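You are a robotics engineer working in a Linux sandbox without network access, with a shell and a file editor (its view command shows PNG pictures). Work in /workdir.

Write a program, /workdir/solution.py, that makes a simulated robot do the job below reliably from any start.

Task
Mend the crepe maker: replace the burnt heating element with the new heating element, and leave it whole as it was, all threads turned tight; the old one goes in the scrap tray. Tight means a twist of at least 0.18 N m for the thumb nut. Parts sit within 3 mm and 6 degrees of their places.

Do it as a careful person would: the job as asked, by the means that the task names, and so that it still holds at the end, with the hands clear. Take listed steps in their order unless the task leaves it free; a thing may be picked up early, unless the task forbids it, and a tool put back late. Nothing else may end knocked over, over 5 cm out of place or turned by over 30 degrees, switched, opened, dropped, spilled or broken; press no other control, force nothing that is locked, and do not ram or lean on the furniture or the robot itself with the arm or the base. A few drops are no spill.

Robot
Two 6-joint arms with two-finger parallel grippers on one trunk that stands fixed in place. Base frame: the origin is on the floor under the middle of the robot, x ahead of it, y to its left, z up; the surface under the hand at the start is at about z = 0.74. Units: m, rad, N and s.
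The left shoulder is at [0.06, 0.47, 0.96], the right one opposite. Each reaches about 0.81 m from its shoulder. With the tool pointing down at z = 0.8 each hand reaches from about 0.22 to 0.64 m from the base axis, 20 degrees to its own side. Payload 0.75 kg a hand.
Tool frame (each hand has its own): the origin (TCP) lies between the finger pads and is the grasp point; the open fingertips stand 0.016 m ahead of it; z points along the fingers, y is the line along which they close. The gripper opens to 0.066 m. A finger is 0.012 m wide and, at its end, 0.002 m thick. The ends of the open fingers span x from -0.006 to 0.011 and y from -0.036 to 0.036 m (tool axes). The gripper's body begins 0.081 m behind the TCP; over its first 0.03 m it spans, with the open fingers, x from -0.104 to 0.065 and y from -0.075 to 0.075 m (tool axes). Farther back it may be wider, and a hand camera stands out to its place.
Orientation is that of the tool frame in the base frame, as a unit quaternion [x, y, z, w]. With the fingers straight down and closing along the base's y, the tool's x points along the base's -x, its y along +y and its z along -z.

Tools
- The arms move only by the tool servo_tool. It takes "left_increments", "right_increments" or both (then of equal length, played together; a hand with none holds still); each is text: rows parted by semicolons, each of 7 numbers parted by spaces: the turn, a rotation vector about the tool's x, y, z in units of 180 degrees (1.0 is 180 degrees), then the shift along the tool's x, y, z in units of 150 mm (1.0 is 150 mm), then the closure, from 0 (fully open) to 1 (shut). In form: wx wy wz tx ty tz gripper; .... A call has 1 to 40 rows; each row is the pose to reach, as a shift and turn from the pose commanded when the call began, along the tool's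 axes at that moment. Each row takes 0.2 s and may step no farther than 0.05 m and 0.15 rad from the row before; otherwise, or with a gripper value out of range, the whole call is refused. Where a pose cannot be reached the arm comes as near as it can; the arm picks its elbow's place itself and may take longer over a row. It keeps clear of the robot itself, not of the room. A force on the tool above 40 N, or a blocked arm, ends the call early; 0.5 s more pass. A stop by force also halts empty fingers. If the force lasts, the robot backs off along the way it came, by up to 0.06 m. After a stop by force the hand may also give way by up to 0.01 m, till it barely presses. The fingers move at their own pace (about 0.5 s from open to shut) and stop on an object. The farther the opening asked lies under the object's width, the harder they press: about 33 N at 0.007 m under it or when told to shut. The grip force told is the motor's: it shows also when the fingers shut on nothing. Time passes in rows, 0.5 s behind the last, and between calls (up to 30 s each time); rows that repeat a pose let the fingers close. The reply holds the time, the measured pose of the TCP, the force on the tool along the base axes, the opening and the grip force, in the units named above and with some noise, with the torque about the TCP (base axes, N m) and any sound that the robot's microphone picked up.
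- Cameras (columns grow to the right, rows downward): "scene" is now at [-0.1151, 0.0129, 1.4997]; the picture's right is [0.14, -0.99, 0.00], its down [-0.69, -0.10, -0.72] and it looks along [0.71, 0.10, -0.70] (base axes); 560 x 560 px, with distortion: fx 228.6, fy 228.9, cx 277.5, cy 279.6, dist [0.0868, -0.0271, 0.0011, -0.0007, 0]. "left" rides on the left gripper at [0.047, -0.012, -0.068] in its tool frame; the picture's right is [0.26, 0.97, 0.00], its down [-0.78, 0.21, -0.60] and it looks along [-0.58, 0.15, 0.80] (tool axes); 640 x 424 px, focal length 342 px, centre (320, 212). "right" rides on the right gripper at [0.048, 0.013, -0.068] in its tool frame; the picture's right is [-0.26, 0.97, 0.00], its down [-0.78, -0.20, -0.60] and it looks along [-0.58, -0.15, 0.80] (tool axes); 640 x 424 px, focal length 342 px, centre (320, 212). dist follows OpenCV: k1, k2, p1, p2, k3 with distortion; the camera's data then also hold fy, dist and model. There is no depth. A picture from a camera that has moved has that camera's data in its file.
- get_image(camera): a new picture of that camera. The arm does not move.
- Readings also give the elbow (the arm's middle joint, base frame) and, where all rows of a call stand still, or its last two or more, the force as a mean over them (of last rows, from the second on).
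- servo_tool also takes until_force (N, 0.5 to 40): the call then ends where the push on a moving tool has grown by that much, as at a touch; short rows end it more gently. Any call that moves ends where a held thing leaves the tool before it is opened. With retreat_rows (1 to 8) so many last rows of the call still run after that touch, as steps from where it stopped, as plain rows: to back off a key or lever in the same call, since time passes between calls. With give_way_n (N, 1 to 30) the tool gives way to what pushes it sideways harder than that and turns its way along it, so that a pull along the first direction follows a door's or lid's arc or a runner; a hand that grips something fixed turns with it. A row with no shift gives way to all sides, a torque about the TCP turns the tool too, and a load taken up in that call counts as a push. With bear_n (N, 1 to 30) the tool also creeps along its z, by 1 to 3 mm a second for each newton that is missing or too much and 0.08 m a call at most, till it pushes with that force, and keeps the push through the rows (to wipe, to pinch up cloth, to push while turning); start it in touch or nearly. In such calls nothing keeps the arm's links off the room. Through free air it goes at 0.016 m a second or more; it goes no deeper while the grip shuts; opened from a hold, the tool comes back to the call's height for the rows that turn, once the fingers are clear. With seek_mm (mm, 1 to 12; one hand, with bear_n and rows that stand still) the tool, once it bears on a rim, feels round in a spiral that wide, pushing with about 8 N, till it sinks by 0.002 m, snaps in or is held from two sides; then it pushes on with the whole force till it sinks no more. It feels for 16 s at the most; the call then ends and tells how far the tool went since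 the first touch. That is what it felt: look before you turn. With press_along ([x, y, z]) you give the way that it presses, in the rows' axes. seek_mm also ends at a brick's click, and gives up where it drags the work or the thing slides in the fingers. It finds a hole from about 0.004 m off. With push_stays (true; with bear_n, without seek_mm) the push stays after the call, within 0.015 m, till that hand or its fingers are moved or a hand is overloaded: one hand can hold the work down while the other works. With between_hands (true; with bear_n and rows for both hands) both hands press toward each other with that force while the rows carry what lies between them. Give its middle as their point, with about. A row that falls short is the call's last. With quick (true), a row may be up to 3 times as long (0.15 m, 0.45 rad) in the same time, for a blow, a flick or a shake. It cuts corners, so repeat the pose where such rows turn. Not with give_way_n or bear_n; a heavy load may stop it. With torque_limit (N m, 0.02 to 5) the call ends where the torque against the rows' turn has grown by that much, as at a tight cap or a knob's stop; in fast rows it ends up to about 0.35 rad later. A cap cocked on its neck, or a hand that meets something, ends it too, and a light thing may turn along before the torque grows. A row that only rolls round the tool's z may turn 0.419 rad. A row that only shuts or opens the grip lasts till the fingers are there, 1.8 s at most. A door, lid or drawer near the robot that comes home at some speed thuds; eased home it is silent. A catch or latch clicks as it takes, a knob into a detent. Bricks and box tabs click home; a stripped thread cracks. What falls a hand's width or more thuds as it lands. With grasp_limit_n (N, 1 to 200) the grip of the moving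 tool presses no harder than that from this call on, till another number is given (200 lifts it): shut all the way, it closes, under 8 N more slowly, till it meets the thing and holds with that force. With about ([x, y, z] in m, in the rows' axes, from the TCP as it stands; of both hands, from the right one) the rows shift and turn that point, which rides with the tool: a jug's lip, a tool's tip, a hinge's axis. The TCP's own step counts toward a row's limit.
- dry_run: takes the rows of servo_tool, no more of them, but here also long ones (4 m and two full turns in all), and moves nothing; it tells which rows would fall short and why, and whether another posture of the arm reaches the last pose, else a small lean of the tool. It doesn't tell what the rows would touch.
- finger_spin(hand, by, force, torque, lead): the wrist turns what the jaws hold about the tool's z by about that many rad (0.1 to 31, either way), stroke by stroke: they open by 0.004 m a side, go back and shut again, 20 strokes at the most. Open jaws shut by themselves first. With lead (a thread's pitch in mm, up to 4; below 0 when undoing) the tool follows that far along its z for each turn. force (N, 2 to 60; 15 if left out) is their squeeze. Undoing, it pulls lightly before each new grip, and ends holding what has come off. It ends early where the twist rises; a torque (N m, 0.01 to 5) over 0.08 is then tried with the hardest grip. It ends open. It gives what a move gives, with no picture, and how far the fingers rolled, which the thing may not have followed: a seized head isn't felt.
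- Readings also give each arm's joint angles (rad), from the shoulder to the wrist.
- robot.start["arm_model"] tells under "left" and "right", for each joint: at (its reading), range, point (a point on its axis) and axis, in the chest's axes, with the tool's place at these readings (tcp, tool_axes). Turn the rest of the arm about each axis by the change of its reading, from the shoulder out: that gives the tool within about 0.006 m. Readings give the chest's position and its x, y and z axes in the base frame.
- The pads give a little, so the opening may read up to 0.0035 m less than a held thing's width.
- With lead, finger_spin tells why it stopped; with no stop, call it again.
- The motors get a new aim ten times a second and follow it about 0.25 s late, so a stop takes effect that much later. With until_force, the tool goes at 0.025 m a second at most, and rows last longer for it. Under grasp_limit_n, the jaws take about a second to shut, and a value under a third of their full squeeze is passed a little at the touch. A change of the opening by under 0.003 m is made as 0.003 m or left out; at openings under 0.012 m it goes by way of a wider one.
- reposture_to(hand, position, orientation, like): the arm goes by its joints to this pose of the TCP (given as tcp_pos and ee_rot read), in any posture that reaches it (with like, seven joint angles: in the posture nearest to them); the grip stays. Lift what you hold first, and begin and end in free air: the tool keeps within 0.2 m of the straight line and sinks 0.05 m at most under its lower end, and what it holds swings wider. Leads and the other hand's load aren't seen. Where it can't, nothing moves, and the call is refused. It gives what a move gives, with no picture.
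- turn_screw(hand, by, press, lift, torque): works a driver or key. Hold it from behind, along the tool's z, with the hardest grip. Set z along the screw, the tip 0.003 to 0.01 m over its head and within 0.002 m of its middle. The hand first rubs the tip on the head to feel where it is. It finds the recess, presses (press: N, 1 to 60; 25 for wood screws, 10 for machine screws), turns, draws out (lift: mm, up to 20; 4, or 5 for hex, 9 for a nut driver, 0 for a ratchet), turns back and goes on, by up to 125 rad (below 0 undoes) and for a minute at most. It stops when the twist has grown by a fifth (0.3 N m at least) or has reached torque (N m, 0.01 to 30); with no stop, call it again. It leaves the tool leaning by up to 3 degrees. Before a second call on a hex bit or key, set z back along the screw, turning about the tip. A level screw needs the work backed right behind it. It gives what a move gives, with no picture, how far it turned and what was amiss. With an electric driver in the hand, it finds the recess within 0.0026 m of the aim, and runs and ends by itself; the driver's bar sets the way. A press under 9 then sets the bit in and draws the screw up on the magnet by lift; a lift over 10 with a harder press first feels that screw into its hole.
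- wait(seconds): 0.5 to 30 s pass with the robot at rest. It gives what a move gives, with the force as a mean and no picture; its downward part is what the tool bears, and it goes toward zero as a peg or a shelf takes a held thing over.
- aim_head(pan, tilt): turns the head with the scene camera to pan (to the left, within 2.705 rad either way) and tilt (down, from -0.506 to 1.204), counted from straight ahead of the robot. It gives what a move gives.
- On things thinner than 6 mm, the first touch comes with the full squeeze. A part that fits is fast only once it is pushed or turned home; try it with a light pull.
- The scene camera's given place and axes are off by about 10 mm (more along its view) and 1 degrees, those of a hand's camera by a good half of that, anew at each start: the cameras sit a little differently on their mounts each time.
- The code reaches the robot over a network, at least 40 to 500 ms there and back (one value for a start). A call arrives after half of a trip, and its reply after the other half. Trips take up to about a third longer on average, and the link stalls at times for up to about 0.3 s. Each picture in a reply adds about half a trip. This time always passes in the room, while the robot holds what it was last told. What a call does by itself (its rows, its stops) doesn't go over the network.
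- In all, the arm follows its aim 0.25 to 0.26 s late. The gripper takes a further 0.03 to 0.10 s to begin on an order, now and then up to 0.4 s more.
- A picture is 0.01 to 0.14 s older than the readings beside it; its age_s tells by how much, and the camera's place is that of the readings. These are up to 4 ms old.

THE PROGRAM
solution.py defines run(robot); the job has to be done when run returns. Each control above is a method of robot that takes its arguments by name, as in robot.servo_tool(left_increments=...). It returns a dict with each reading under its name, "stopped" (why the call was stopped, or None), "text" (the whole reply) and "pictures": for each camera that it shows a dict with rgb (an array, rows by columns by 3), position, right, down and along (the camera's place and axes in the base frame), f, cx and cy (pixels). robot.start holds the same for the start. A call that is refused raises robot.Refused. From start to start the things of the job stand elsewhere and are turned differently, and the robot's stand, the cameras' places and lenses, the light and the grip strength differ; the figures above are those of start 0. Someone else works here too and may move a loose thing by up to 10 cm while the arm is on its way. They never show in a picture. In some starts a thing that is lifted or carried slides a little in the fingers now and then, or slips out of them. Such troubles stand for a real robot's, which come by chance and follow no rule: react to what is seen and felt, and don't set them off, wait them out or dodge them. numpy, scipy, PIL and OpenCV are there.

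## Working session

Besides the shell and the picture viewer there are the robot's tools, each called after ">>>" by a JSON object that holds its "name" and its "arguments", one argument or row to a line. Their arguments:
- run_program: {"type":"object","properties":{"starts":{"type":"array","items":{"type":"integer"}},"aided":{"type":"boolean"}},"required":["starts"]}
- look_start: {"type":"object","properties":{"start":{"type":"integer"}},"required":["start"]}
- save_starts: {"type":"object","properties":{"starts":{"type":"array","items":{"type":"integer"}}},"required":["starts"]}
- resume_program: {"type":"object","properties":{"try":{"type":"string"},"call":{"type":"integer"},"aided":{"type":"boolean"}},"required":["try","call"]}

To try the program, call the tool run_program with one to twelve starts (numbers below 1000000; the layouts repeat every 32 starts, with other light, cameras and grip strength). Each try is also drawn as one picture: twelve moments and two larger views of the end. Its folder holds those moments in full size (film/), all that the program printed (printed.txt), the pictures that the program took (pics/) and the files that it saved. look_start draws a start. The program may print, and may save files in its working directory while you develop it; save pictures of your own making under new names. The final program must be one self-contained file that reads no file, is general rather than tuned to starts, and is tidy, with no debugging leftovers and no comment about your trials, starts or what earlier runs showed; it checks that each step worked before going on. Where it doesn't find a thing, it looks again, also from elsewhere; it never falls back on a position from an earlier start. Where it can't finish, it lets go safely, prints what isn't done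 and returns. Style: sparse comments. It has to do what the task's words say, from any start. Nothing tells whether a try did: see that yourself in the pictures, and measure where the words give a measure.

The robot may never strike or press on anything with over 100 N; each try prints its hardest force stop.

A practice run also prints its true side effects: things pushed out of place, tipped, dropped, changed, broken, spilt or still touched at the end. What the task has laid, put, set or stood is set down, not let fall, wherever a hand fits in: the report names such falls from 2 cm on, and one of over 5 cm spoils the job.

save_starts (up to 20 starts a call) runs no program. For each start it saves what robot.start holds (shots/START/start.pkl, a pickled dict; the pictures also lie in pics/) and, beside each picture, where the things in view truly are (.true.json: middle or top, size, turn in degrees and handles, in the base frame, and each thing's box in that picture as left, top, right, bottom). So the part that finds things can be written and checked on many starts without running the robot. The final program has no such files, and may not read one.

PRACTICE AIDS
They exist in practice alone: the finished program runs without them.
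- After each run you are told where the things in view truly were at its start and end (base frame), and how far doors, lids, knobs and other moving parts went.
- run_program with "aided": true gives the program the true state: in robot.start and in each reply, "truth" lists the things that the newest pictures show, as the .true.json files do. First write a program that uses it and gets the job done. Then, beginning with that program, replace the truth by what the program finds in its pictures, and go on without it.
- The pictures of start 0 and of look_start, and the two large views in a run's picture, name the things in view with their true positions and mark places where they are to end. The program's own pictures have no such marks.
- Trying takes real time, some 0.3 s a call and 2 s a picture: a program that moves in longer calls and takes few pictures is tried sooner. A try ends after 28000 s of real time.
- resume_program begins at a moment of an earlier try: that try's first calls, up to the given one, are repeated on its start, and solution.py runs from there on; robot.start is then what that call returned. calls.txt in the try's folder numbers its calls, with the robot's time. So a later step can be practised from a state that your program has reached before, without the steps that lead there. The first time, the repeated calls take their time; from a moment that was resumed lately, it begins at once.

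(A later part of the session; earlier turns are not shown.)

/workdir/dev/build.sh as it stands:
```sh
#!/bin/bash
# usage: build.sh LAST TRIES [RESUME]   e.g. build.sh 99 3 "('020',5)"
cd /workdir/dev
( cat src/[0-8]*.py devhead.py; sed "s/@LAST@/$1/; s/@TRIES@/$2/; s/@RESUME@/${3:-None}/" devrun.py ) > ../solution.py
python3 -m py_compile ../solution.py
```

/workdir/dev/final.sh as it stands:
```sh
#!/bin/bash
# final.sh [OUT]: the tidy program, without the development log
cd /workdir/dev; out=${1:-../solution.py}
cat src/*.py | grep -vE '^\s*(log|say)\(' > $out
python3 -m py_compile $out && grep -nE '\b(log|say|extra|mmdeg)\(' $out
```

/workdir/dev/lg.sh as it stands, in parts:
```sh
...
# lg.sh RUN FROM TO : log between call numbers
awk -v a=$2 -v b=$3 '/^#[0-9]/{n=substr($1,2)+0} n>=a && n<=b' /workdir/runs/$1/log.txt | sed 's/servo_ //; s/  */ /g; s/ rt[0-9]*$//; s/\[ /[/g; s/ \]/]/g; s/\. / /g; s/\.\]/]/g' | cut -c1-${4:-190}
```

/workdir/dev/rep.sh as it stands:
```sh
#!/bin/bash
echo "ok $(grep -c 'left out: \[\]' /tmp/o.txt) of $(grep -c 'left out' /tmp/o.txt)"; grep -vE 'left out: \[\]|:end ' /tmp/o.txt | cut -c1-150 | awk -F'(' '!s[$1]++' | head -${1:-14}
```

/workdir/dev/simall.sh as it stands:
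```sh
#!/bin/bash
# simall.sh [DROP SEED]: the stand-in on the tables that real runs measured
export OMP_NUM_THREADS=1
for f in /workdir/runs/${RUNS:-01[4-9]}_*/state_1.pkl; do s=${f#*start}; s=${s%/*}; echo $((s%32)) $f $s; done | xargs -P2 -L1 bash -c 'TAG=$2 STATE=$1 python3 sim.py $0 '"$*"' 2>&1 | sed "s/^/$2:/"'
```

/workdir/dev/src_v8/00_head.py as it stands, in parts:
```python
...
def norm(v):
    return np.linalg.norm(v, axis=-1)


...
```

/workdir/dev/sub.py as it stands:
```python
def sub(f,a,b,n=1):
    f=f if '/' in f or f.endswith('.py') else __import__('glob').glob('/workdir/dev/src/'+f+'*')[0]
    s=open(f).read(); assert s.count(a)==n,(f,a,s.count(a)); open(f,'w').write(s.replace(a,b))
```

```bash
cd /workdir/dev; for r in ../runs/022_*; do echo == $r; grep -aE '^(\*\* tow|slide|STATE|\*\* !!)' $r/log.txt | cut -c1-130 | sed 's/ 740\.[0-9]* *-*0\.[0-9]* *-*0\.[0-9]*//g'; done
```

```text
== ../runs/022_start166
STATE 1 call 19 rt 81
slide [494.7 120.4  -83.3] [430. 235. -97.]
** tow left [-10.3  12.2   3. ] [16. 13.] [14.6, -20.8, -0.5] 0.0363
** tow left [-5.4 15.3  3. ] [16. 13.] [2.6, -20.5, 1.0] 0.0363
** tow left [-0.4 18.2  3. ] [16. 13.] [-5.8, -20.9, 0.1] 0.0363
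** tow left [ 4.7 21.1  3. ] [16. 12.] [1.1, 0.9, 0.6] 0.0363
slide [ 433.4  214.1  -106.5] [430. 235. -97.]
STATE 2 call 39 rt 282
slide [ 444.7  229.9   -104.2] [494.7 120.4  -83.3]
** tow left [ 10.3 -12.2   3. ] [-16. -22.] [-25.1, 27.6, -1.8] 0.0358
slide [499.9 158.7 739.8   0.1   0.  -79.8] [494.7 120.4  -83.3]
** tow left [-1.5 -5.2  3. ] [-15. -27.] [-18.6, 29.5, -7.1] 0.0358
slide [501.7 150.4 739.8   0.1   0.  -79.5] [494.7 120.4  -83.3]
** tow left [-1.9 -4.3  3. ] [-15. -29.] [-17.6, 30.9, -1.8] 0.036
slide [501.3 150.3 739.9   0.1   0.  -79.6] [494.7 120.4  -83.3]
** tow left [ 0.3 -8.6  3. ] [ 5. -2.] [-11.4, 15.7, -10.4] 0.036
slide [501.1 129.  739.6   0.   -0.  -77.7] [494.7 120.4  -83.3]
STATE 3 call 89 rt 646
STATE 4 call 91 rt 664
== ../runs/022_start169
STATE 1 call 19 rt 93
slide [ 501.9   77.5   -101.1] [400. 235. -97.]
** tow left [-9.2 13.1  3. ] [7. 9.] [11.4, -20.7, 0.4] 0.0358
** tow left [-4.8 16.6  3. ] [5. 3.] [-1.6, -18.0, -3.1] 0.0358
slide [431.  218.2 739.8   0.   -0.1 -81.9] [400. 235. -97.]
** tow left [-13.4   3.3   3. ] [ 3. -1.] [19.9, -8.7, -3.3] 0.036
slide [393.8 233.8 739.9   0.   -0.  -95.5] [400. 235. -97.]
STATE 2 call 46 rt 383
slide [393.6 233.5 739.9   0.   -0.  -95.6] [ 501.9   77.5   -101.1]
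** tow left [  9.7 -12.7   3. ] [-4. -5.] [-19.1, 20.7, -6.4] 0.037
slide [ 447.   115.2   -131. ] [ 501.9   77.5   -101.1]
** tow right [ 4.3 -2.4  3. ] [ 19. -14.] [-21.5, -8.8, -5.1] 0.0364
** tow right [ 8.8 -4.2  3. ] [ 19. -14.] [-8.7, 12.9, -2.0] 0.0364
** tow right [13.1 -6.   3. ] [-5.  4.] [-13.2, 4.2, -3.0] 0.0366
slide [ 496.3   88.2  739.8    0.    -0.  -110. ] [ 501.9   77.5   -101.1]
** tow right [ 4.3 -2.5  3. ] [14. -9.] [-13.5, -1.0, -10.0] 0.0364
** tow right [ 9.8 -1.2  3. ] [ 2. -1.] [-18.1, -5.6, -11.2] 0.0358
slide [ 507.2   77.2  739.9    0.    -0.  -104. ] [ 501.9   77.5   -101.1]
STATE 3 call 85 rt 783
STATE 4 call 87 rt 809
== ../runs/022_start173
STATE 1 call 19 rt 85
slide [431.5  60.3  -71.7] [385. 190. -97.]
** tow right [-3.2  3.8  3. ] [-102.  116.] [6.9, 5.0, 0.2] 0.0381
slide [434.   57.8  -71.3] [385. 190. -97.]
** tow left [-10.3  12.3   3. ] [20. 10.] [9.8, -22.5, -3.3] 0.0358
** tow left [-4.2 14.2  3. ] [20. 10.] [0.2, -18.9, -4.4] 0.0358
** tow left [ 1.9 15.8  3. ] [ 4. -3.] [-4.0, -14.5, -2.3] 0.0358
slide [353.4 194.3 -83.9] [385. 190. -97.]
** tow left [16.  -0.6  3. ] [-4. -4.] [-16.6, 3.9, -13.6] 0.0362
slide [390.  195.9 739.9  -0.   -0.  -97. ] [385. 190. -97.]
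STATE 2 call 65 rt 515
slide [389.9 195.2  -96.9] [431.5  60.3  -71.7]
** tow right [ 3. -4.  3.] [ 29. -33.] [4.0, 28.1, -6.9] 0.0358
** tow right [  3.5 -12.    3. ] [ 26. -27.] [-0.8, -2.9, 2.4] 0.0358
slide [421.3  91.4 739.8   0.   -0.  -78.6] [431.5  60.3  -71.7]
** tow right [ 3.3 -3.6  3. ] [ 26. -27.] [3.4, 23.6, -5.0] 0.0367
** tow right [  6.  -11.1   3. ] [ 16. -14.] [-4.5, -6.1, 1.1] 0.0362
slide [426.2  79.4 -76.4] [431.5  60.3  -71.7]
STATE 3 call 89 rt 732
STATE 4 call 91 rt 756
== ../runs/022_start177
STATE 1 call 19 rt 82
slide [518.3 128.5  -50.1] [445. 235. -97.]
** tow left [1.6 8.5 3. ] [ 2. 19.] [10.7, -20.7, -8.2] 0.036
** tow left [ 0.5 15.8  3. ] [1. 4.] [6.7, -20.1, -3.7] 0.036
slide [510.4 230.1 739.9   0.   -0.1 -68.9] [445. 235. -97.]
** tow left [-10.5  -0.    3. ] [-4. -0.] [18.8, -5.5, -2.2] 0.036
slide [437.7 237.6 739.9   0.    0.  -92.1] [445. 235. -97.]
STATE 2 call 48 rt 355
slide [438.6 239.   -91.9] [518.3 128.5  -50.1]
** tow left [-0.6 -9.9  3. ] [ -8. -20.] [-5.6, 22.9, -1.3] 0.0357
** tow left [ -1.3 -17.2   3. ] [4. 7.] [-5.3, 19.6, -11.7] 0.036
** tow left [ -0.6 -14.8   3. ] [4. 7.] [-4.8, 14.0, -14.0] 0.036
** tow left [ -0.  -12.1   3. ] [4. 7.] [-8.2, 12.6, -14.0] 0.036
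slide [434.9 103.2 739.4   0.   -0.  -88.2] [518.3 128.5  -50.1]
** tow left [4.8 1.6 3. ] [35. 31.] [-18.7, -0.5, -0.8] 0.036
** tow left [11.  6.  3.] [-0. -1.] [-3.4, -15.5, -9.6] 0.0368
slide [494.6 127.8 739.8  -0.   -0.  -62.3] [518.3 128.5  -50.1]
** tow left [  0.8 -10.4   3. ] [ 2. -9.] [-10.3, 17.1, -6.9] 0.036
** tow left [  5.2 -15.6   3. ] [ 5. -1.] [-10.9, 19.3, -8.6] 0.036
slide [493.8 117.3 739.8  -0.   -0.  -60.1] [518.3 128.5  -50.1]
** tow left [3.7 2.  3. ] [23. 18.] [-27.5, 13.3, -6.2] 0.0362
** tow left [11.5  0.2  3. ] [ 0. -1.] [-22.3, 5.8, -12.1] 0.036
slide [508.6 128.1 739.7  -0.   -0.1 -52.8] [518.3 128.5  -50.1]
STATE 3 call 99 rt 826
STATE 4 call 101 rt 846
== ../runs/022_start199
STATE 1 call 19 rt 88
slide [562.6 254.   -53. ] [475. 235. -97.]
** tow left [-8.2 -1.6  3. ] [-6. -7.] [20.4, -1.8, -1.5] 0.0362
** tow left [-9.3 -3.5  3. ] [-3. -6.] [13.3, 5.5, -4.2] 0.0362
** tow left [-8.9 -6.   3. ] [-2. -6.] [13.8, 6.2, -4.4] 0.0362
slide [456.8 240.5 -87.2] [475. 235. -97.]
STATE 2 call 39 rt 299
slide [462.1 248.7 -85.9] [562.6 254.   -53. ]
** tow left [8.  1.5 3. ] [18. 30.] [-20.9, -3.4, -7.3] 0.0362
** tow left [9.5 7.  3. ] [-18. -32.] [14.3, -12.6, -3.3] 0.0378
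** tow left [3.1 3.9 3. ] [-18. -32.] [3.1, -1.7, -7.1] 0.0376
** tow left [-2.8  0.5  3. ] [-15. -30.] [1.7, 6.4, -6.8] 0.0376
slide [559.1 273.7 739.8  -0.   -0.  -43.7] [562.6 254.   -53. ]
** tow left [-1.4 -3.7  3. ] [-12. -30.] [-16.7, 17.2, -9.1] 0.0363
** tow left [  0.8 -10.4   3. ] [ -6. -13.] [0.0, 10.7, -13.4] 0.0362
** tow left [  1.  -13.1   3. ] [-0. -0.] [14.9, 8.7, -3.8] 0.036
slide [558.9 253.2 739.8   0.    0.  -50.4] [562.6 254.   -53. ]
STATE 3 call 69 rt 608
STATE 4 call 71 rt 626
== ../runs/022_start202
STATE 1 call 19 rt 86
slide [485.6  56.3  -93.9] [385. 235. -97.]
** tow right [-2.6  4.9  3. ] [-19.  15.] [-6.1, -27.7, -0.3] 0.0358
** tow right [-3.3 11.2  3. ] [-17.  13.] [-3.8, -31.0, -4.6] 0.036
** tow right [-4.2 16.6  3. ] [-8.  6.] [4.1, -17.7, -7.6] 0.0367
** tow right [-4.9 18.7  3. ] [-0.  0.] [-2.3, -27.6, -9.4] 0.0375
slide [ 447.1  200.6   -129. ] [385. 235. -97.]
** tow left [-14.4   6.9   3. ] [ -0. -13.] [19.8, -4.6, -1.5] 0.0363
** tow left [-13.7   0.5   3. ] [  1. -13.] [11.9, 8.2, -4.9] 0.0363
** tow left [-11.5  -6.3   3. ] [  3. -13.] [5.6, 15.4, -6.4] 0.0364
** tow left [ -8.3 -13.1   3. ] [  3. -12.] [3.9, 20.5, -3.1] 0.0364
slide [375.7 249.3 739.9  -0.    0.  -99.2] [385. 235. -97.]
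STATE 2 call 58 rt 500
slide [375.5 248.4 -99.2] [485.6  56.3  -93.9]
** tow right [ 2.8 -4.5  3. ] [ 37. -36.] [-0.3, 23.5, -3.8] 0.0358
** tow right [  6.3 -11.6   3. ] [ 37. -36.] [-4.5, -3.7, -1.1] 0.0358
slide [407.1  94.8 739.7   0.1   0.  -75. ] [485.6  56.3  -93.9]
** tow left [15.4 -4.5  3. ] [-1. -6.] [-23.4, 11.8, -2.8] 0.0364
slide [472.7  64.4 739.7  -0.   -0.  -99.7] [485.6  56.3  -93.9]
** tow right [ 5.4 -2.   3. ] [14. -9.] [-18.9, -4.0, -11.2] 0.0364
** tow right [10.9 -1.   3. ] [ 3. -4.] [-21.2, -6.1, -8.4] 0.0358
slide [485.5  59.  739.9   0.   -0.1 -94.2] [485.6  56.3  -93.9]
STATE 3 call 98 rt 861
STATE 4 call 100 rt 884
== ../runs/022_start213
STATE 1 call 19 rt 82
slide [543.7 167.5  -65.9] [475. 235. -97.]
** tow left [-14.7   6.3   3. ] [15. 15.] [19.7, -16.9, 0.1] 0.0372
** tow left [-11.9  10.3   3. ] [15. 14.] [15.7, -21.1, 0.2] 0.0372
** tow left [-8.1 13.4  3. ] [16. 13.] [14.1, -25.5, 0.1] 0.0372
** tow left [-3.3 15.5  3. ] [16. 12.] [-4.7, -15.9, -2.0] 0.0372
slide [458.1 220.6  -96.2] [475. 235. -97.]
STATE 2 call 40 rt 287
slide [457.8 220.2  -96.3] [543.7 167.5  -65.9]
** tow left [ 2.9 -9.9  3. ] [ -6. -18.] [-12.8, 20.3, -5.2] 0.036
** tow left [  2.3 -15.4   3. ] [ -6. -14.] [-1.8, 17.0, -10.5] 0.0363
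** tow left [  0.9 -19.4   3. ] [-0.  3.] [2.2, 18.2, -11.8] 0.036
slide [ 468.1  159.3  739.9   -0.    -0.  -100.6] [543.7 167.5  -65.9]
** tow left [6.7 0.8 3. ] [31. 33.] [-20.0, -2.3, -5.7] 0.036
** tow left [9.8 8.1 3. ] [31. 33.] [-10.9, 9.0, -1.6] 0.036
slide [506.9 141.4  -84.4] [543.7 167.5  -65.9]
** tow left [-1.7  9.   3. ] [ 1. 12.] [16.4, -20.0, -6.2] 0.036
** tow left [-4.5 13.8  3. ] [3. 6.] [9.2, -19.8, -3.5] 0.0363
slide [503.4 150.7 739.8  -0.   -0.1 -83.1] [543.7 167.5  -65.9]
** tow left [4.9 1.6 3. ] [20. 21.] [-27.3, 7.4, -3.7] 0.036
** tow left [8.6 4.5 3. ] [-19. -21.] [-12.7, -1.0, -11.8] 0.0363
** tow left [2.5 3.7 3. ] [-19. -20.] [17.5, -10.7, -6.1] 0.0363
** tow left [-3.7  3.1  3. ] [-19. -21.] [18.5, -8.3, -6.7] 0.0363
slide [544.5 180.4 739.9   0.    0.  -68. ] [543.7 167.5  -65.9]
STATE 3 call 92 rt 734
STATE 4 call 94 rt 753
== ../runs/022_start223
STATE 1 call 19 rt 94
slide [ 565.   288.2   -119.4] [475. 235. -97.]
** tow left [-15.3  -4.6   3. ] [  5. -11.] [19.5, 9.1, -0.3] 0.0367
** tow left [-9.3 -9.2  3. ] [  5. -10.] [2.8, 13.8, -4.0] 0.0367
** tow left [ -3.3 -13.7   3. ] [  4. -10.] [-2.0, 18.8, -6.4] 0.0367
** tow left [  1.9 -17.8   3. ] [ 6. 22.] [-6.7, 10.9, -15.6] 0.0367
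slide [475.5 215.  739.9  -0.   -0.  -94.3] [475. 235. -97.]
STATE 2 call 40 rt 313
slide [472.8 210.4  -95.2] [ 565.   288.2   -119.4]
** tow left [11.7  5.   3. ] [ 7. 29.] [-25.0, -9.3, -6.4] 0.0356
** tow left [15.8 10.3  3. ] [ 0. 17.] [-10.0, 3.5, -1.6] 0.036
slide [ 556.3  260.3  739.8   -0.    -0.  -120.1] [ 565.   288.2   -119.4]
** tow left [1.1 4.9 3. ] [ 8. 28.] [-13.9, -10.7, -6.1] 0.036
** tow left [5.9 9.8 3. ] [ 5. 20.] [6.6, -17.2, -5.4] 0.036
** tow left [ 9.3 13.5  3. ] [ 5. 19.] [-8.5, 1.9, -2.0] 0.036
slide [ 558.7  267.4  739.9   -0.    -0.  -119.5] [ 565.   288.2   -119.4]
STATE 3 call 67 rt 593
STATE 4 call 69 rt 610
```

```bash
cd /workdir/dev; grep -a -B8 -A6 '\-102\.  116' ../runs/022_start173/log.txt | cut -c1-330; grep -ahE 'servo' ../runs/022_*/log.txt | sed 's/.*op [0-9.]*\/[0-9]* //; s/ rt[0-9]*$//' | sed 's/[0-9.]\+/N/g' | cut -c1-200 | sort | uniq -c | sort -rn | head -20
```

```text
#21 47.5 servo_ right=36 R[477.6 -76.1 886.5] F[0.9, 1.3, 2.9] T[-0.14, 0.06, -0.02] op 55.9/0   rt120
#22 pic 9 right
maker 0.88 701 84 [ 0.2  1.4 -0.  -0.  -0.   0.4] [ 0. -0.  0. -0.  0.  0.]
#23 51.1 servo_ right=4 R[476.  -62.6 855.4] F[-0.1, -1.1, 2.6] T[-0.12, 0.06, 0.0] op 55.9/0   rt132
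#24 51.9 servo_ right=1 R[476.  -59.4 855.2] F[-0.5, -1.1, 0.1] T[-0.11, 0.05, -0.02] op 55.9/0   rt134
#25 52.9 servo_ right=1 R[473.5 -60.3 855.1] F[-8.5, -8.0, 0.6] T[0.05, -0.1, -0.08] op 55.9/0   rt137
#26 53.9 servo_ right=1 R[473.6 -59.8 855.8] F[7.6, 3.4, 6.0] T[-0.29, 0.31, 0.2] op 35.8/33   rt145
#27 56.1 servo_ right=16 R[470.6 -51.3 855.5] F[6.9, 5.0, 0.2] T[-0.1, 0.13, 0.49] op 38.1/33 stopped in row 8 (right hand): the arm was blocked; the commanded pose is now the measured one stops so far: 1 | stopped in row 8 (right hand): the arm was blocked; the commanded pose is now the measured one rt166
** tow right [-3.2  3.8  3. ] [-102.  116.] [6.9, 5.0, 0.2] 0.0381
#28 57.1 servo_ right=2 R[470.6 -51.4 855.6] F[9.9, 6.2, 3.5] T[-0.11, 0.47, 0.59] op 38.1/33  stops so far: 1 rt175
#29 58.5 servo_ right=1 R[470.6 -51.4 855.5] F[0.4, 0.4, -0.2] T[-0.03, 0.0, 0.04] op 55.9/0  stops so far: 1 rt183
#30 60.2 servo_ right=5 R[470.5 -63.9 892.3] F[0.5, 1.6, -4.2] T[0.06, -0.06, 0.0] op 55.9/0  stops so far: 1 rt188
#31 63.0 servo_ right=11 R[ 385.   -47.8 1009.1] F[8.1, 9.5, 2.5] T[-0.07, 0.12, 0.11] op 66.0/0  stops so far: 1 rt195
#32 pic 10 right
maker 0.95 611 84 [16.2  0.1  0.1  0.   0.  -0. ] [-0.2 -0.   0.1 -0.   0.2  0. ]
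    357  
    177  stops so far: N
      4 stopped in row N (right hand): the arm was blocked; the commanded pose is now the measured one stops so far: N | stopped in row N (right hand): the arm was blocked; the commanded pose is now the measu
      4 stopped in row N (left hand): the arm was blocked; the commanded pose is now the measured one stops so far: N | stopped in row N (left hand): the arm was blocked; the commanded pose is now the measure
```

```bash
cd /workdir/dev; cat > /tmp/e.py <<'EOF'
from sub import sub
sub('70', "if not going or norm(short) < 0.007 or", "if not going or short @ ahead < 0.007 or")
EOF
python3 - < /tmp/e.py; ./build.sh 99 6; (RUNS='020' timeout 570 ./simall.sh > /tmp/o.txt; ./rep.sh)
```

```text
ok 12 of 12
```

```bash
cd /workdir/dev; rm -rf src_v9; cp -r src src_v9; ./final.sh; python3 unused.py ../solution.py; wc ../solution.py; awk 'length>120' ../solution.py | wc -l; grep -nE 'open\(|pickle|truth|import |print\(' ../solution.py; sed -n 138,290p ../solution.py
```

```text
987:        r, g, b = cv2.split(np.log(cv2.GaussianBlur(pic.sample(uv, pic.rgb).astype(np.float32), (0, 0), 0.7) + 3))
unused arg find_tray self
unused arg lose self
unused arg on_its_back self
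unused arg attach self
unused arg carry self
unused arg release self
  2386  14209 110869 ../solution.py
0
2:import cv2
3:import numpy as np
4:from scipy.spatial.transform import Rotation
2334:            print(trouble)
2377:                print('%s: %s' % (name, trouble))
2386:    print('Not done: ' + '; '.join(undone) if undone else 'Done.')
    return tf(p) @ rz(yaw) @ ry(np.pi - pitch)


# ---------------------------------------------------------------- fitting outlines to pictures

# Doubts of a pose, along and about its axes.
TRACKED = np.array([4 * MM] * 3 + [1 * DEG] * 3)
ROUGH = np.array([15 * MM] * 3 + [4 * DEG] * 3)
FAR = np.array([20 * MM, 20 * MM, 8 * MM, 1 * DEG, 1 * DEG, 5 * DEG])
LYING = np.array([8 * MM, 8 * MM, 3 * MM, 0.7 * DEG, 0.7 * DEG, 5 * DEG])
HELD = np.array([3 * MM] * 3 + [4 * DEG] * 3)
LOOSE = np.array([10 * MM] * 3 + [12 * DEG] * 3)
FIXED = np.full(6, 1e-5)


class Shape:
    """Outline samples and hiding solids of a rigid thing. Built in mm, kept in m."""

    def __init__(self, step=1.5):
        self.step, self.data, self.solids = step, np.zeros((0, 17)), []
        self.weight = 1.0

    def curve(self, P, T, length, r=0.0, side=0, faces=None, own=-1):
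        row = np.zeros((len(P), 17))
        row[:, :3], row[:, 3:6] = P * MM, T
        row[:, 6:11] = r * MM, side, own, length / len(P) * MM, self.weight
        if faces is not None:
            row[:, 11:] = np.ravel(faces)
        self.data = np.vstack([self.data, row])

    def join(self, other, shift=np.zeros(3)):
        data = other.data.copy()
        data[:, :3] += shift
        data[data[:, 8] >= 0, 8] += len(self.solids)
        self.data = np.vstack([self.data, data])
        self.solids += [(kind, a + shift, b + shift * (1 if kind == 'box' else Z)) for kind, a, b in other.solids]
        return self

    def line(self, a, b, **kw):
        a, b = np.array(a, float), np.array(b, float)
        n = max(2, int(norm(b - a) / self.step + 0.37))
        self.curve(a + np.outer((np.arange(n) + 0.5) / n, b - a), unit(b - a), norm(b - a), **kw)

    def circle(self, x, y, z, radius, span=(0, 2 * np.pi), **kw):
        length = radius * (span[1] - span[0])
        n = max(10, int(length / self.step + 0.37))
        a = span[0] + (np.arange(n) + 0.5) / n * (span[1] - span[0])
        c, s = np.cos(a), np.sin(a)
        self.curve(np.c_[x + radius * c, y + radius * s, z + 0 * a], np.c_[-s, c, 0 * a], length, **kw)

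    def box(self, lo, hi, r=0.0, foot=True):
        lo, hi = np.minimum(lo, hi).astype(float), np.maximum(lo, hi).astype(float)
        self.solids.append(('box', (lo + 0.3 + 0.3 * r) * MM, (hi - 0.3 - 0.3 * r) * MM))
        for k, i, j in ((0, 1, 2), (1, 2, 0), (2, 0, 1)):
            for si, sj in ((-1, -1), (-1, 1), (1, -1), (1, 1)):
                if not foot and ((i == 2 and si < 0) or (j == 2 and sj < 0)):
                    continue
                a = lo + r
                a[i], a[j] = (hi[i] - r if si > 0 else a[i]), (hi[j] - r if sj > 0 else a[j])
                b = a.copy()
                b[k] = hi[k] - r
                if r == 0:
                    self.line(a, b)
                    continue
                for side in (-1, 1):
                    self.line(a, b, r=r, side=side, faces=(si * np.eye(3)[i], sj * np.eye(3)[j]),
                              own=len(self.solids) - 1)

    def drum(self, x, y, r, z0, z1, foot=True, top=True):
        self.solids.append(('drum', np.array([x, y, z0 + 0.2]) * MM, np.array([r - 0.3, 0, z1 - 0.2]) * MM))
        for z in [z0] * foot + [z1] * top:
            self.circle(x, y, z, r)
        for side in (-1, 1):
            self.line((x, y, z0), (x, y, z1), r=r, side=side, own=len(self.solids) - 1)

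    def hides(self, P, eye, own=-1):
        hidden = np.zeros(len(P), bool)
        D = eye - P
        D[np.abs(D) < 1e-9] = 1e-9
        for k, (kind, a, b) in enumerate(self.solids):
            t0, t1 = (a - P) / D, (b - P) / D
            near, far = np.minimum(t0, t1), np.maximum(t0, t1)
            if kind == 'box':
                near, far = near.max(1), far.min(1)
            else:
                o, d = P[:, :2] - a[:2], D[:, :2]
                dd = (d * d).sum(1)
                mid = -(o * d).sum(1) / dd
                half2 = mid ** 2 - ((o * o).sum(1) - b[0] ** 2) / dd
                half = np.where(half2 > 0, np.sqrt(np.abs(half2)), -1.0)
                near, far = np.maximum(near[:, 2], mid - half), np.minimum(far[:, 2], mid + half)
            hidden |= (far > np.maximum(near, 0)) & (near < 1) & (own != k)
        return hidden

    def distance(self, P):
        """How far points lie outside the solids."""
        return np.min([np.maximum(a - P, P - b).max(1) if kind == 'box' else
                       np.max([norm(P[:, :2] - a[:2]) - b[0], a[2] - P[:, 2], P[:, 2] - b[2]], 0)
                       for kind, a, b in self.solids], 0)

    def cloud(self, T=np.eye(4)):
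        return apply(T, self.data[::3, :3])

    def points(self, eye):
        d = self.data
        P, T, r = d[:, :3], d[:, 3:6], d[:, 6]
        across = eye - P
        across -= T * (across * T).sum(1)[:, None]
        sine = np.clip(r / (norm(across) + 1e-9), 0, 1)[:, None]
        across = unit(across)
        n = d[:, 7:8] * np.cross(T, across) * np.sqrt(1 - sine ** 2) + across * sine
        facing = ((n * d[:, 11:14]).sum(1) >= 0) & ((n * d[:, 14:17]).sum(1) >= 0)
        return P + r[:, None] * n, facing


class Picture:
    """A camera picture with its lens, edge maps and a mask of the pixels that may be used."""

    def __init__(self, raw):
        self.rgb = np.ascontiguousarray(raw['rgb'])
        self.K = np.array([[raw['f'], 0, raw['cx']], [0, raw.get('fy', raw['f']), raw['cy']], [0, 0, 1.0]])
        if 'dist' in raw:
            self.rgb = cv2.undistort(self.rgb, self.K, np.array(raw['dist'], float))
        self.h, self.w = self.rgb.shape[:2]
        self.pose = tf(raw['position'], rotvec(np.c_[raw['right'], raw['down'], raw['along']]))
        level = np.percentile(self.rgb[..., 1], 80) + 10.0
        self.soft = cv2.GaussianBlur(np.sqrt((self.rgb.astype(np.float32) + 4) / level), (0, 0), 0.8)
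        self.free = np.ones((self.h, self.w), np.uint8)
        self.maps = {}

    def project(self, P):
        return P[..., :2] / np.maximum(P[..., 2:], 1e-3) * self.K.diagonal()[:2] + self.K[:2, 2] - 0.5

    def ray(self, uv):
        uv = np.asarray(uv, float)
        return np.concatenate([(uv + 0.5 - self.K[:2, 2]) / self.K.diagonal()[:2], np.ones_like(uv[..., :1])], -1)

    def on_level(self, uv, z):
        d = self.ray(uv) @ self.pose[:3, :3].T
        return self.pose[:3, 3] + d * ((z - self.pose[2, 3]) / np.minimum(d[..., 2:], -1e-3))

    def pixel(self, P):
        return self.project(apply(inv(self.pose), P))

    def usable(self, uv, margin=3):
        u, v = np.round(uv[..., 0]).astype(int), np.round(uv[..., 1]).astype(int)
        inside = (u >= margin) & (u < self.w - margin) & (v >= margin) & (v < self.h - margin)
        return inside & (self.free[np.clip(v, 0, self.h - 1), np.clip(u, 0, self.w - 1)] > 0)

    def blank(self, shape, T):
        """Leaves out the edges of a thing that is known to be at the pose T."""
        for u, v in outline(self, shape, inv(self.pose) @ T, spacing=2.0)[2]:
            cv2.circle(self.free, (round(u), round(v)), 2, 0, -1)
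```

>>> {"name": "run_program", "arguments": {
  "starts": [225,226,227,233,237,240,242,246,249,251,252,253]
}}

```text
start 225: the program ran to its end; ended at 1185 s after 605 calls; force stops 0; side effects: none; picture: runs/023_start225/film.png
truly, at the start (base frame, m): crepe maker housing middle [0.485, 0.096, 0.801], turned -74.0 degrees; heating element middle [0.423, -0.226, 0.752], turned -4.0 degrees; crepe plate middle [0.485, 0.096, 0.834], turned -74.0 degrees; thumb nut middle [0.449, 0.221, 0.858], turned -74.0 degrees; thumb nut middle [0.521, -0.029, 0.858], turned -74.0 degrees; maker scrap top [0.65, -0.32, 0.744], turned -90.0 degrees
truly, at the end (base frame, m): crepe maker housing middle [0.504, 0.117, 0.801], turned -68.0 degrees; crepe plate middle [0.503, 0.117, 0.834], turned -68.0 degrees; thumb nut middle [0.454, 0.237, 0.858], turned 81.0 degrees; thumb nut middle [0.553, -0.003, 0.858], turned -77.0 degrees; burnt heating element middle [0.659, -0.31, 0.756], turned -120.0 degrees; maker scrap top [0.65, -0.32, 0.744], turned -90.0 degrees
Done.

start 226: the program ran to its end; ended at 1307 s after 606 calls; force stops 0; side effects: none; picture: runs/023_start226/film.png
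truly, at the start (base frame, m): crepe maker housing middle [0.465, 0.277, 0.801], turned -125.0 degrees; heating element middle [0.345, -0.207, 0.752], turned 129.0 degrees; crepe plate middle [0.465, 0.277, 0.834], turned -125.0 degrees; thumb nut middle [0.54, 0.383, 0.858], turned -125.0 degrees; thumb nut middle [0.391, 0.17, 0.858], turned -125.0 degrees; maker scrap top [0.6, -0.17, 0.744], turned -90.0 degrees
truly, at the end (base frame, m): crepe maker housing middle [0.465, 0.277, 0.801], turned -125.0 degrees; crepe plate middle [0.465, 0.275, 0.834], turned -125.0 degrees; thumb nut middle [0.54, 0.383, 0.858], turned -69.0 degrees; thumb nut middle [0.391, 0.17, 0.858], turned 153.0 degrees; burnt heating element middle [0.603, -0.163, 0.756], turned -89.0 degrees; maker scrap top [0.6, -0.17, 0.744], turned -90.0 degrees; strawberry crepe roll middle [0.365, -0.965, 0.75], turned 0.0 degrees
lay the new element ready: the new element is not where it was
lay the new element ready: the fingers have come down on something
lay the new element ready: the fingers have come down on something
put the plate back: the plate has slipped out of the fingers
Done.

start 227: the program ran to its end; ended at 1192 s after 622 calls; force stops 0; side effects: none; picture: runs/023_start227/film.png
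truly, at the start (base frame, m): crepe maker housing middle [0.476, 0.076, 0.801], turned -87.0 degrees; heating element middle [0.35, -0.211, 0.752], turned -178.0 degrees; crepe plate middle [0.476, 0.076, 0.834], turned -87.0 degrees; thumb nut middle [0.468, 0.206, 0.858], turned -87.0 degrees; thumb nut middle [0.483, -0.054, 0.858], turned -87.0 degrees; maker scrap top [0.6, -0.27, 0.744], turned -90.0 degrees; scrap tray middle [0.6, -0.27, 0.751], turned -90.0 degrees; leaflet middle [0.747, 0.119, 0.873], turned -88.0 degrees
truly, at the end (base frame, m): crepe maker housing middle [0.478, 0.081, 0.801], turned -89.0 degrees; crepe plate middle [0.478, 0.079, 0.834], turned -89.0 degrees; thumb nut middle [0.476, 0.211, 0.858], turned 64.0 degrees; thumb nut middle [0.48, -0.049, 0.858], turned -134.0 degrees; burnt heating element middle [0.604, -0.266, 0.756], turned -134.0 degrees; maker scrap top [0.6, -0.27, 0.744], turned -90.0 degrees
screw the inner thumb nut tight: the inner thumb nut is not where it was
Done.

start 233: the program ran to its end; ended at 1151 s after 608 calls; force stops 0; side effects: none; picture: runs/023_start233/film.png
truly, at the start (base frame, m): crepe maker housing middle [0.494, 0.075, 0.801], turned -101.0 degrees; heating element middle [0.363, -0.225, 0.752], turned 68.0 degrees; crepe plate middle [0.494, 0.075, 0.834], turned -101.0 degrees; thumb nut middle [0.519, 0.203, 0.858], turned -101.0 degrees; thumb nut middle [0.47, -0.053, 0.858], turned -101.0 degrees; maker scrap top [0.6, -0.32, 0.744], turned -90.0 degrees; scrap tray middle [0.6, -0.32, 0.751], turned -90.0 degrees
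truly, at the end (base frame, m): crepe maker housing middle [0.501, 0.078, 0.801], turned -104.0 degrees; crepe plate middle [0.501, 0.078, 0.834], turned -103.0 degrees; thumb nut middle [0.532, 0.205, 0.858], turned 67.0 degrees; thumb nut middle [0.47, -0.048, 0.858], turned -147.0 degrees; burnt heating element middle [0.603, -0.313, 0.756], turned 166.0 degrees; maker scrap top [0.6, -0.32, 0.744], turned -90.0 degrees
screw the right thumb nut tight: the right thumb nut has slipped out of the fingers
Done.

start 237: the program ran to its end; ended at 1697 s after 741 calls; force stops 0; side effects: none; picture: runs/023_start237/film.png
truly, at the start (base frame, m): crepe maker housing middle [0.427, 0.055, 0.801], turned -71.0 degrees; heating element middle [0.367, -0.446, 0.752], turned 107.0 degrees; crepe plate middle [0.427, 0.055, 0.834], turned -71.0 degrees; thumb nut middle [0.385, 0.178, 0.858], turned -71.0 degrees; thumb nut middle [0.47, -0.068, 0.858], turned -71.0 degrees; maker scrap top [0.6, -0.37, 0.744], turned -90.0 degrees; leaflet middle [0.712, 0.087, 0.873], turned -92.0 degrees
truly, at the end (base frame, m): crepe maker housing middle [0.373, 0.212, 0.801], turned -101.0 degrees; crepe plate middle [0.372, 0.212, 0.834], turned -101.0 degrees; thumb nut middle [0.397, 0.34, 0.858], turned 72.0 degrees; thumb nut middle [0.349, 0.085, 0.858], turned -117.0 degrees; burnt heating element middle [0.328, 0.57, 0.752], turned -1.0 degrees; maker scrap top [0.6, -0.37, 0.744], turned -90.0 degrees
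put the clamp bar back: the clamp bar is not down in its seat
screw the right thumb nut tight: the right thumb nut has slipped out of the fingers
lay the burnt element in the scrap tray: a move was cut short (out of reach)
lay the burnt element in the scrap tray: the burnt element has slipped out of the fingers
lay the burnt element in the scrap tray: a move was cut short (out of reach)
lay the burnt element in the scrap tray: a move was cut short (out of reach)
lay the burnt element in the scrap tray: a move was cut short (out of reach)
lay the burnt element in the scrap tray: a move was cut short (out of reach)
Not done: lay the burnt element in the scrap tray; slide the maker back

start 240: the program ran to its end; ended at 1218 s after 629 calls; force stops 0; side effects: none; picture: runs/023_start240/film.png
truly, at the start (base frame, m): crepe maker housing middle [0.496, 0.118, 0.801], turned -105.0 degrees; heating element middle [0.423, -0.258, 0.752], turned 68.0 degrees; crepe plate middle [0.496, 0.118, 0.834], turned -105.0 degrees; thumb nut middle [0.53, 0.244, 0.858], turned -105.0 degrees; thumb nut middle [0.462, -0.007, 0.858], turned -105.0 degrees; maker scrap top [0.65, -0.37, 0.744], turned -90.0 degrees; leaflet middle [0.782, 0.075, 0.873], turned -88.0 degrees
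truly, at the end (base frame, m): crepe maker housing middle [0.494, 0.114, 0.801], turned -107.0 degrees; crepe plate middle [0.493, 0.114, 0.834], turned -107.0 degrees; thumb nut middle [0.532, 0.238, 0.858], turned 37.0 degrees; thumb nut middle [0.456, -0.011, 0.858], turned -124.0 degrees; burnt heating element middle [0.655, -0.366, 0.756], turned -164.0 degrees; maker scrap top [0.65, -0.37, 0.744], turned -90.0 degrees
take the inner thumb nut off: the inner thumb nut has slipped out of the fingers
screw the left thumb nut tight: the fingers have come down on something
screw the right thumb nut tight: the right thumb nut is not where it was
Done.

start 242: the program ran to its end; ended at 1170 s after 412 calls; force stops 0; side effects: none; picture: runs/023_start242/film.png
truly, at the start (base frame, m): crepe maker housing middle [0.478, 0.224, 0.801], turned -57.0 degrees; heating element middle [0.46, -0.382, 0.752], turned 84.0 degrees; crepe plate middle [0.478, 0.224, 0.834], turned -57.0 degrees; thumb nut middle [0.407, 0.333, 0.858], turned -57.0 degrees; thumb nut middle [0.549, 0.115, 0.858], turned -57.0 degrees; maker scrap top [0.479, -0.107, 0.744], turned -3.0 degrees; scrap tray middle [0.479, -0.107, 0.751], turned -3.0 degrees
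truly, at the end (base frame, m): crepe maker housing middle [0.379, 0.232, 0.801], turned -88.0 degrees; heating element middle [0.335, 0.51, 0.752], turned 87.0 degrees; crepe plate middle [0.379, 0.232, 0.834], turned -88.0 degrees; thumb nut middle [0.374, 0.362, 0.858], turned -87.0 degrees; thumb nut middle [0.385, 0.102, 0.858], turned -87.0 degrees; maker scrap top [0.479, -0.107, 0.744], turned -3.0 degrees
take the left thumb nut off: the left thumb nut does not come off
take the left thumb nut off: the left thumb nut does not come off
take the left thumb nut off: the left thumb nut does not come off
take the left thumb nut off: the left thumb nut does not come off
take the left thumb nut off: the left thumb nut does not come off
take the left thumb nut off: the left thumb nut does not come off
Not done: take the left thumb nut off; take the right thumb nut off; lift the plate off; take the inner thumb nut off; take the clamp bar off; pull the burnt element out; plug the new element in; put the clamp bar back; screw the inner thumb nut tight; put the plate back; screw the left thumb nut tight; screw the right thumb nut tight; lay the burnt element in the scrap tray; slide the maker back

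start 246: the program ran to its end; ended at 1170 s after 581 calls; force stops 0; side effects: none; picture: runs/023_start246/film.png
truly, at the start (base frame, m): crepe maker housing middle [0.473, 0.13, 0.801], turned -87.0 degrees; heating element middle [0.332, -0.141, 0.752], turned 169.0 degrees; crepe plate middle [0.473, 0.13, 0.834], turned -87.0 degrees; thumb nut middle [0.467, 0.26, 0.858], turned -87.0 degrees; thumb nut middle [0.48, 0.001, 0.858], turned -87.0 degrees; maker scrap top [0.55, -0.22, 0.744], turned -90.0 degrees; scrap tray middle [0.55, -0.22, 0.751], turned -90.0 degrees
truly, at the end (base frame, m): crepe maker housing middle [0.466, 0.133, 0.801], turned -81.0 degrees; crepe plate middle [0.467, 0.133, 0.834], turned -81.0 degrees; thumb nut middle [0.446, 0.261, 0.858], turned 93.0 degrees; thumb nut middle [0.486, 0.004, 0.858], turned -124.0 degrees; burnt heating element middle [0.55, -0.214, 0.756], turned -180.0 degrees; maker scrap top [0.55, -0.22, 0.744], turned -90.0 degrees; strawberry crepe roll middle [0.315, -1.015, 0.75], turned 0.0 degrees
Done.

start 249: the program ran to its end; ended at 1360 s after 570 calls; force stops 0; side effects: none; picture: runs/023_start249/film.png
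truly, at the start (base frame, m): crepe maker housing middle [0.453, 0.203, 0.801], turned -119.0 degrees; heating element middle [0.362, -0.319, 0.752], turned 52.0 degrees; crepe plate middle [0.453, 0.203, 0.834], turned -119.0 degrees; thumb nut middle [0.515, 0.317, 0.858], turned -119.0 degrees; thumb nut middle [0.391, 0.089, 0.858], turned -119.0 degrees; maker scrap top [0.6, -0.27, 0.744], turned -90.0 degrees; scrap tray middle [0.6, -0.27, 0.751], turned -90.0 degrees
truly, at the end (base frame, m): crepe maker housing middle [0.442, 0.212, 0.801], turned -118.0 degrees; crepe plate middle [0.443, 0.212, 0.834], turned -118.0 degrees; thumb nut middle [0.502, 0.327, 0.858], turned 24.0 degrees; thumb nut middle [0.382, 0.097, 0.858], turned 157.0 degrees; burnt heating element middle [0.603, -0.262, 0.756], turned -134.0 degrees; maker scrap top [0.6, -0.27, 0.744], turned -90.0 degrees
lay the burnt element in the scrap tray: the burnt element has slipped out of the fingers
Done.

start 251: the program ran to its end; ended at 1129 s after 613 calls; force stops 0; side effects: none; picture: runs/023_start251/film.png
truly, at the start (base frame, m): crepe maker housing middle [0.455, 0.15, 0.801], turned -74.0 degrees; heating element middle [0.358, -0.363, 0.752], turned -123.0 degrees; crepe plate middle [0.455, 0.15, 0.834], turned -74.0 degrees; thumb nut middle [0.419, 0.275, 0.858], turned -74.0 degrees; thumb nut middle [0.491, 0.025, 0.858], turned -74.0 degrees; maker scrap top [0.6, -0.27, 0.744], turned -90.0 degrees
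truly, at the end (base frame, m): crepe maker housing middle [0.452, 0.169, 0.801], turned -70.0 degrees; crepe plate middle [0.453, 0.168, 0.834], turned -70.0 degrees; thumb nut middle [0.407, 0.291, 0.858], turned 89.0 degrees; thumb nut middle [0.497, 0.047, 0.858], turned -64.0 degrees; burnt heating element middle [0.603, -0.265, 0.756], turned -134.0 degrees; maker scrap top [0.6, -0.27, 0.744], turned -90.0 degrees
Done.

start 252: the program ran to its end; ended at 1280 s after 620 calls; force stops 0; side effects: none; picture: runs/023_start252/film.png
truly, at the start (base frame, m): crepe maker housing middle [0.487, 0.237, 0.801], turned -76.0 degrees; heating element middle [0.341, -0.221, 0.752], turned 168.0 degrees; crepe plate middle [0.487, 0.237, 0.834], turned -76.0 degrees; thumb nut middle [0.455, 0.363, 0.858], turned -76.0 degrees; thumb nut middle [0.519, 0.111, 0.858], turned -76.0 degrees; maker scrap top [0.6, -0.17, 0.744], turned -90.0 degrees; scrap tray middle [0.6, -0.17, 0.751], turned -90.0 degrees
truly, at the end (base frame, m): crepe maker housing middle [0.491, 0.246, 0.801], turned -71.0 degrees; crepe plate middle [0.491, 0.245, 0.834], turned -71.0 degrees; thumb nut middle [0.449, 0.369, 0.858], turned 94.0 degrees; thumb nut middle [0.533, 0.123, 0.858], turned -47.0 degrees; burnt heating element middle [0.603, -0.169, 0.756], turned -105.0 degrees; maker scrap top [0.6, -0.17, 0.744], turned -90.0 degrees; strawberry crepe roll middle [0.365, -0.965, 0.75], turned 0.0 degrees
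plug the new element in: the new element has slipped out of the fingers
screw the inner thumb nut tight: the inner thumb nut has slipped out of the fingers
Done.

start 253: the program ran to its end; ended at 1114 s after 609 calls; force stops 0; side effects: none; picture: runs/023_start253/film.png
truly, at the start (base frame, m): crepe maker housing middle [0.46, 0.209, 0.801], turned -127.0 degrees; heating element middle [0.366, -0.131, 0.752], turned -151.0 degrees; crepe plate middle [0.46, 0.209, 0.834], turned -127.0 degrees; thumb nut middle [0.538, 0.313, 0.858], turned -127.0 degrees; thumb nut middle [0.382, 0.105, 0.858], turned -127.0 degrees; maker scrap top [0.6, -0.22, 0.744], turned -90.0 degrees; scrap tray middle [0.6, -0.22, 0.751], turned -90.0 degrees
truly, at the end (base frame, m): crepe maker housing middle [0.457, 0.211, 0.801], turned -127.0 degrees; heating element middle [0.452, 0.215, 0.818], turned -127.0 degrees; crepe plate middle [0.456, 0.211, 0.834], turned -127.0 degrees; thumb nut middle [0.535, 0.315, 0.858], turned -6.0 degrees; thumb nut middle [0.378, 0.108, 0.858], turned 167.0 degrees; burnt heating element middle [0.601, -0.217, 0.756], turned -119.0 degrees; maker scrap top [0.6, -0.22, 0.744], turned -90.0 degrees; strawberry crepe roll middle [0.365, -1.015, 0.75], turned 0.0 degrees
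put the plate back: the plate has slipped out of the fingers
Done.
```

```bash
cd /workdir/runs; ls 023_start242 023_start242/pics | head -30; ls 023_start242/pics | wc -l; head -c 1500 023_start242/calls.txt; echo; sed -n 60,140p 023_start242/calls.txt | cut -c1-260
```

```text
023_start242:
calls.txt
film
film.png
pics
printed.txt
solution.py

023_start242/pics:
000_left.json
000_left.png
000_right.json
000_right.png
000_scene.json
000_scene.png
004_left.json
004_left.png
009_left.json
009_left.png
014_left.json
014_left.png
019_right.json
019_right.png
021_right.json
021_right.png
025_scene.json
025_scene.png
028_left.json
028_left.png
030_left.json
268
1 4.2 s servo_tool
2 5.2 s servo_tool
3 5.6 s get_image
4 7.2 s servo_tool
5 10.3 s servo_tool
6 11.4 s servo_tool
7 11.7 s get_image
8 13.3 s servo_tool
9 16.9 s servo_tool
10 17.9 s servo_tool
11 18.3 s get_image
12 19.9 s servo_tool
13 22.2 s servo_tool
14 23.2 s servo_tool
15 23.5 s get_image
16 25.3 s servo_tool
17 25.6 s get_image
18 27.1 s servo_tool
19 31.3 s servo_tool
20 31.7 s get_image
21 38.9 s servo_tool
22 39.3 s get_image
23 43.9 s servo_tool
24 44.2 s get_image
25 49.6 s servo_tool
26 49.9 s get_image
27 55.8 s servo_tool
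28 56.1 s get_image
29 59.0 s servo_tool
30 60.9 s servo_tool
31 61.9 s servo_tool
32 62.9 s servo_tool
33 64.7 s servo_tool
34 68.8 s servo_tool
35 70.0 s servo_tool
36 71.2 s servo_tool
37 73.1 s servo_tool
38 76.1 s servo_tool
39 76.5 s get_image
40 84.0 s servo_tool
41 84.3 s get_image
42 93.9 s servo_tool
43 94.2 s get_image
44 98.7 s servo_tool
45 99.0 s get_image
46 106.0 s servo_tool
47 106.3 s get_image
48 118.1 s servo_tool
49 118.5 s get_image
50 128.2 s servo_tool
51 128.5 s get_image
52 131.0 s servo_tool
53 132.3 s servo_tool
54 133.7 s servo_tool
55 134.0 s get_image
56 141.0 s servo_tool
57 141.4 s get_image
58 143.5 s servo_tool
59 144.7 s servo_tool
60 146.3 s servo_tool
61 146.6 s get_image
62 154.3 s servo_tool
63 154.6 s get_image
64 157.2 s servo_tool
65 158.2 s servo_tool
66 160.0 s servo_tool
67 161.8 s servo_tool
68 162.2 s get_image
69 169.3 s servo_tool
70 169.7 s get_image
71 171.8 s servo_tool
72 173.1 s servo_to
60 146.3 s servo_tool
61 146.6 s get_image
62 154.3 s servo_tool
63 154.6 s get_image
64 157.2 s servo_tool
65 158.2 s servo_tool
66 160.0 s servo_tool
67 161.8 s servo_tool
68 162.2 s get_image
69 169.3 s servo_tool
70 169.7 s get_image
71 171.8 s servo_tool
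72 173.1 s servo_tool
73 174.7 s servo_tool
74 175.0 s get_image
75 184.8 s servo_tool
76 187.2 s servo_tool
77 193.3 s servo_tool
78 193.7 s get_image
79 196.2 s servo_tool
80 196.6 s get_image
81 199.5 s servo_tool
82 200.7 s servo_tool
83 201.9 s servo_tool
84 203.7 s servo_tool
85 204.1 s get_image
86 211.1 s servo_tool
87 211.4 s get_image
88 213.4 s servo_tool
89 215.4 s servo_tool
90 217.1 s servo_tool
91 217.4 s get_image
92 224.7 s servo_tool
93 225.0 s get_image
94 227.5 s servo_tool
95 227.8 s get_image
96 235.7 s servo_tool
97 236.1 s get_image
98 244.1 s servo_tool
99 244.4 s get_image
100 245.9 s servo_tool
101 253.6 s servo_tool
102 253.9 s get_image
103 261.8 s servo_tool
104 262.1 s get_image
105 270.1 s servo_tool
106 270.5 s get_image
107 272.0 s servo_tool
108 279.4 s servo_tool
109 279.8 s get_image
110 284.5 s servo_tool
111 288.6 s servo_tool
112 288.9 s get_image
113 293.6 s servo_tool
114 297.9 s servo_tool
115 298.2 s get_image
116 299.7 s servo_tool
117 304.0 s servo_tool
118 308.0 s servo_tool
119 308.3 s get_image
120 313.1 s servo_tool
121 317.1 s servo_tool
122 317.4 s get_image
123 318.9 s servo_tool
124 323.1 s servo_tool
125 327.2 s servo_tool
126 327.5 s get_image
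127 329.1 s servo_tool
128 330.1 s servo_tool
129 334.5 s servo_tool
130 338.5 s servo_tool
131 338.9 s get_image
132 343.7 s servo_tool
133 347.7 s servo_tool
134 348.1 s get_image
135 349.6 s servo_tool
136 354.0 s servo_tool
137 358.1 s servo_tool
138 358.4 s get_image
139 363.1 s servo_tool
140 367.4 s servo_tool
```

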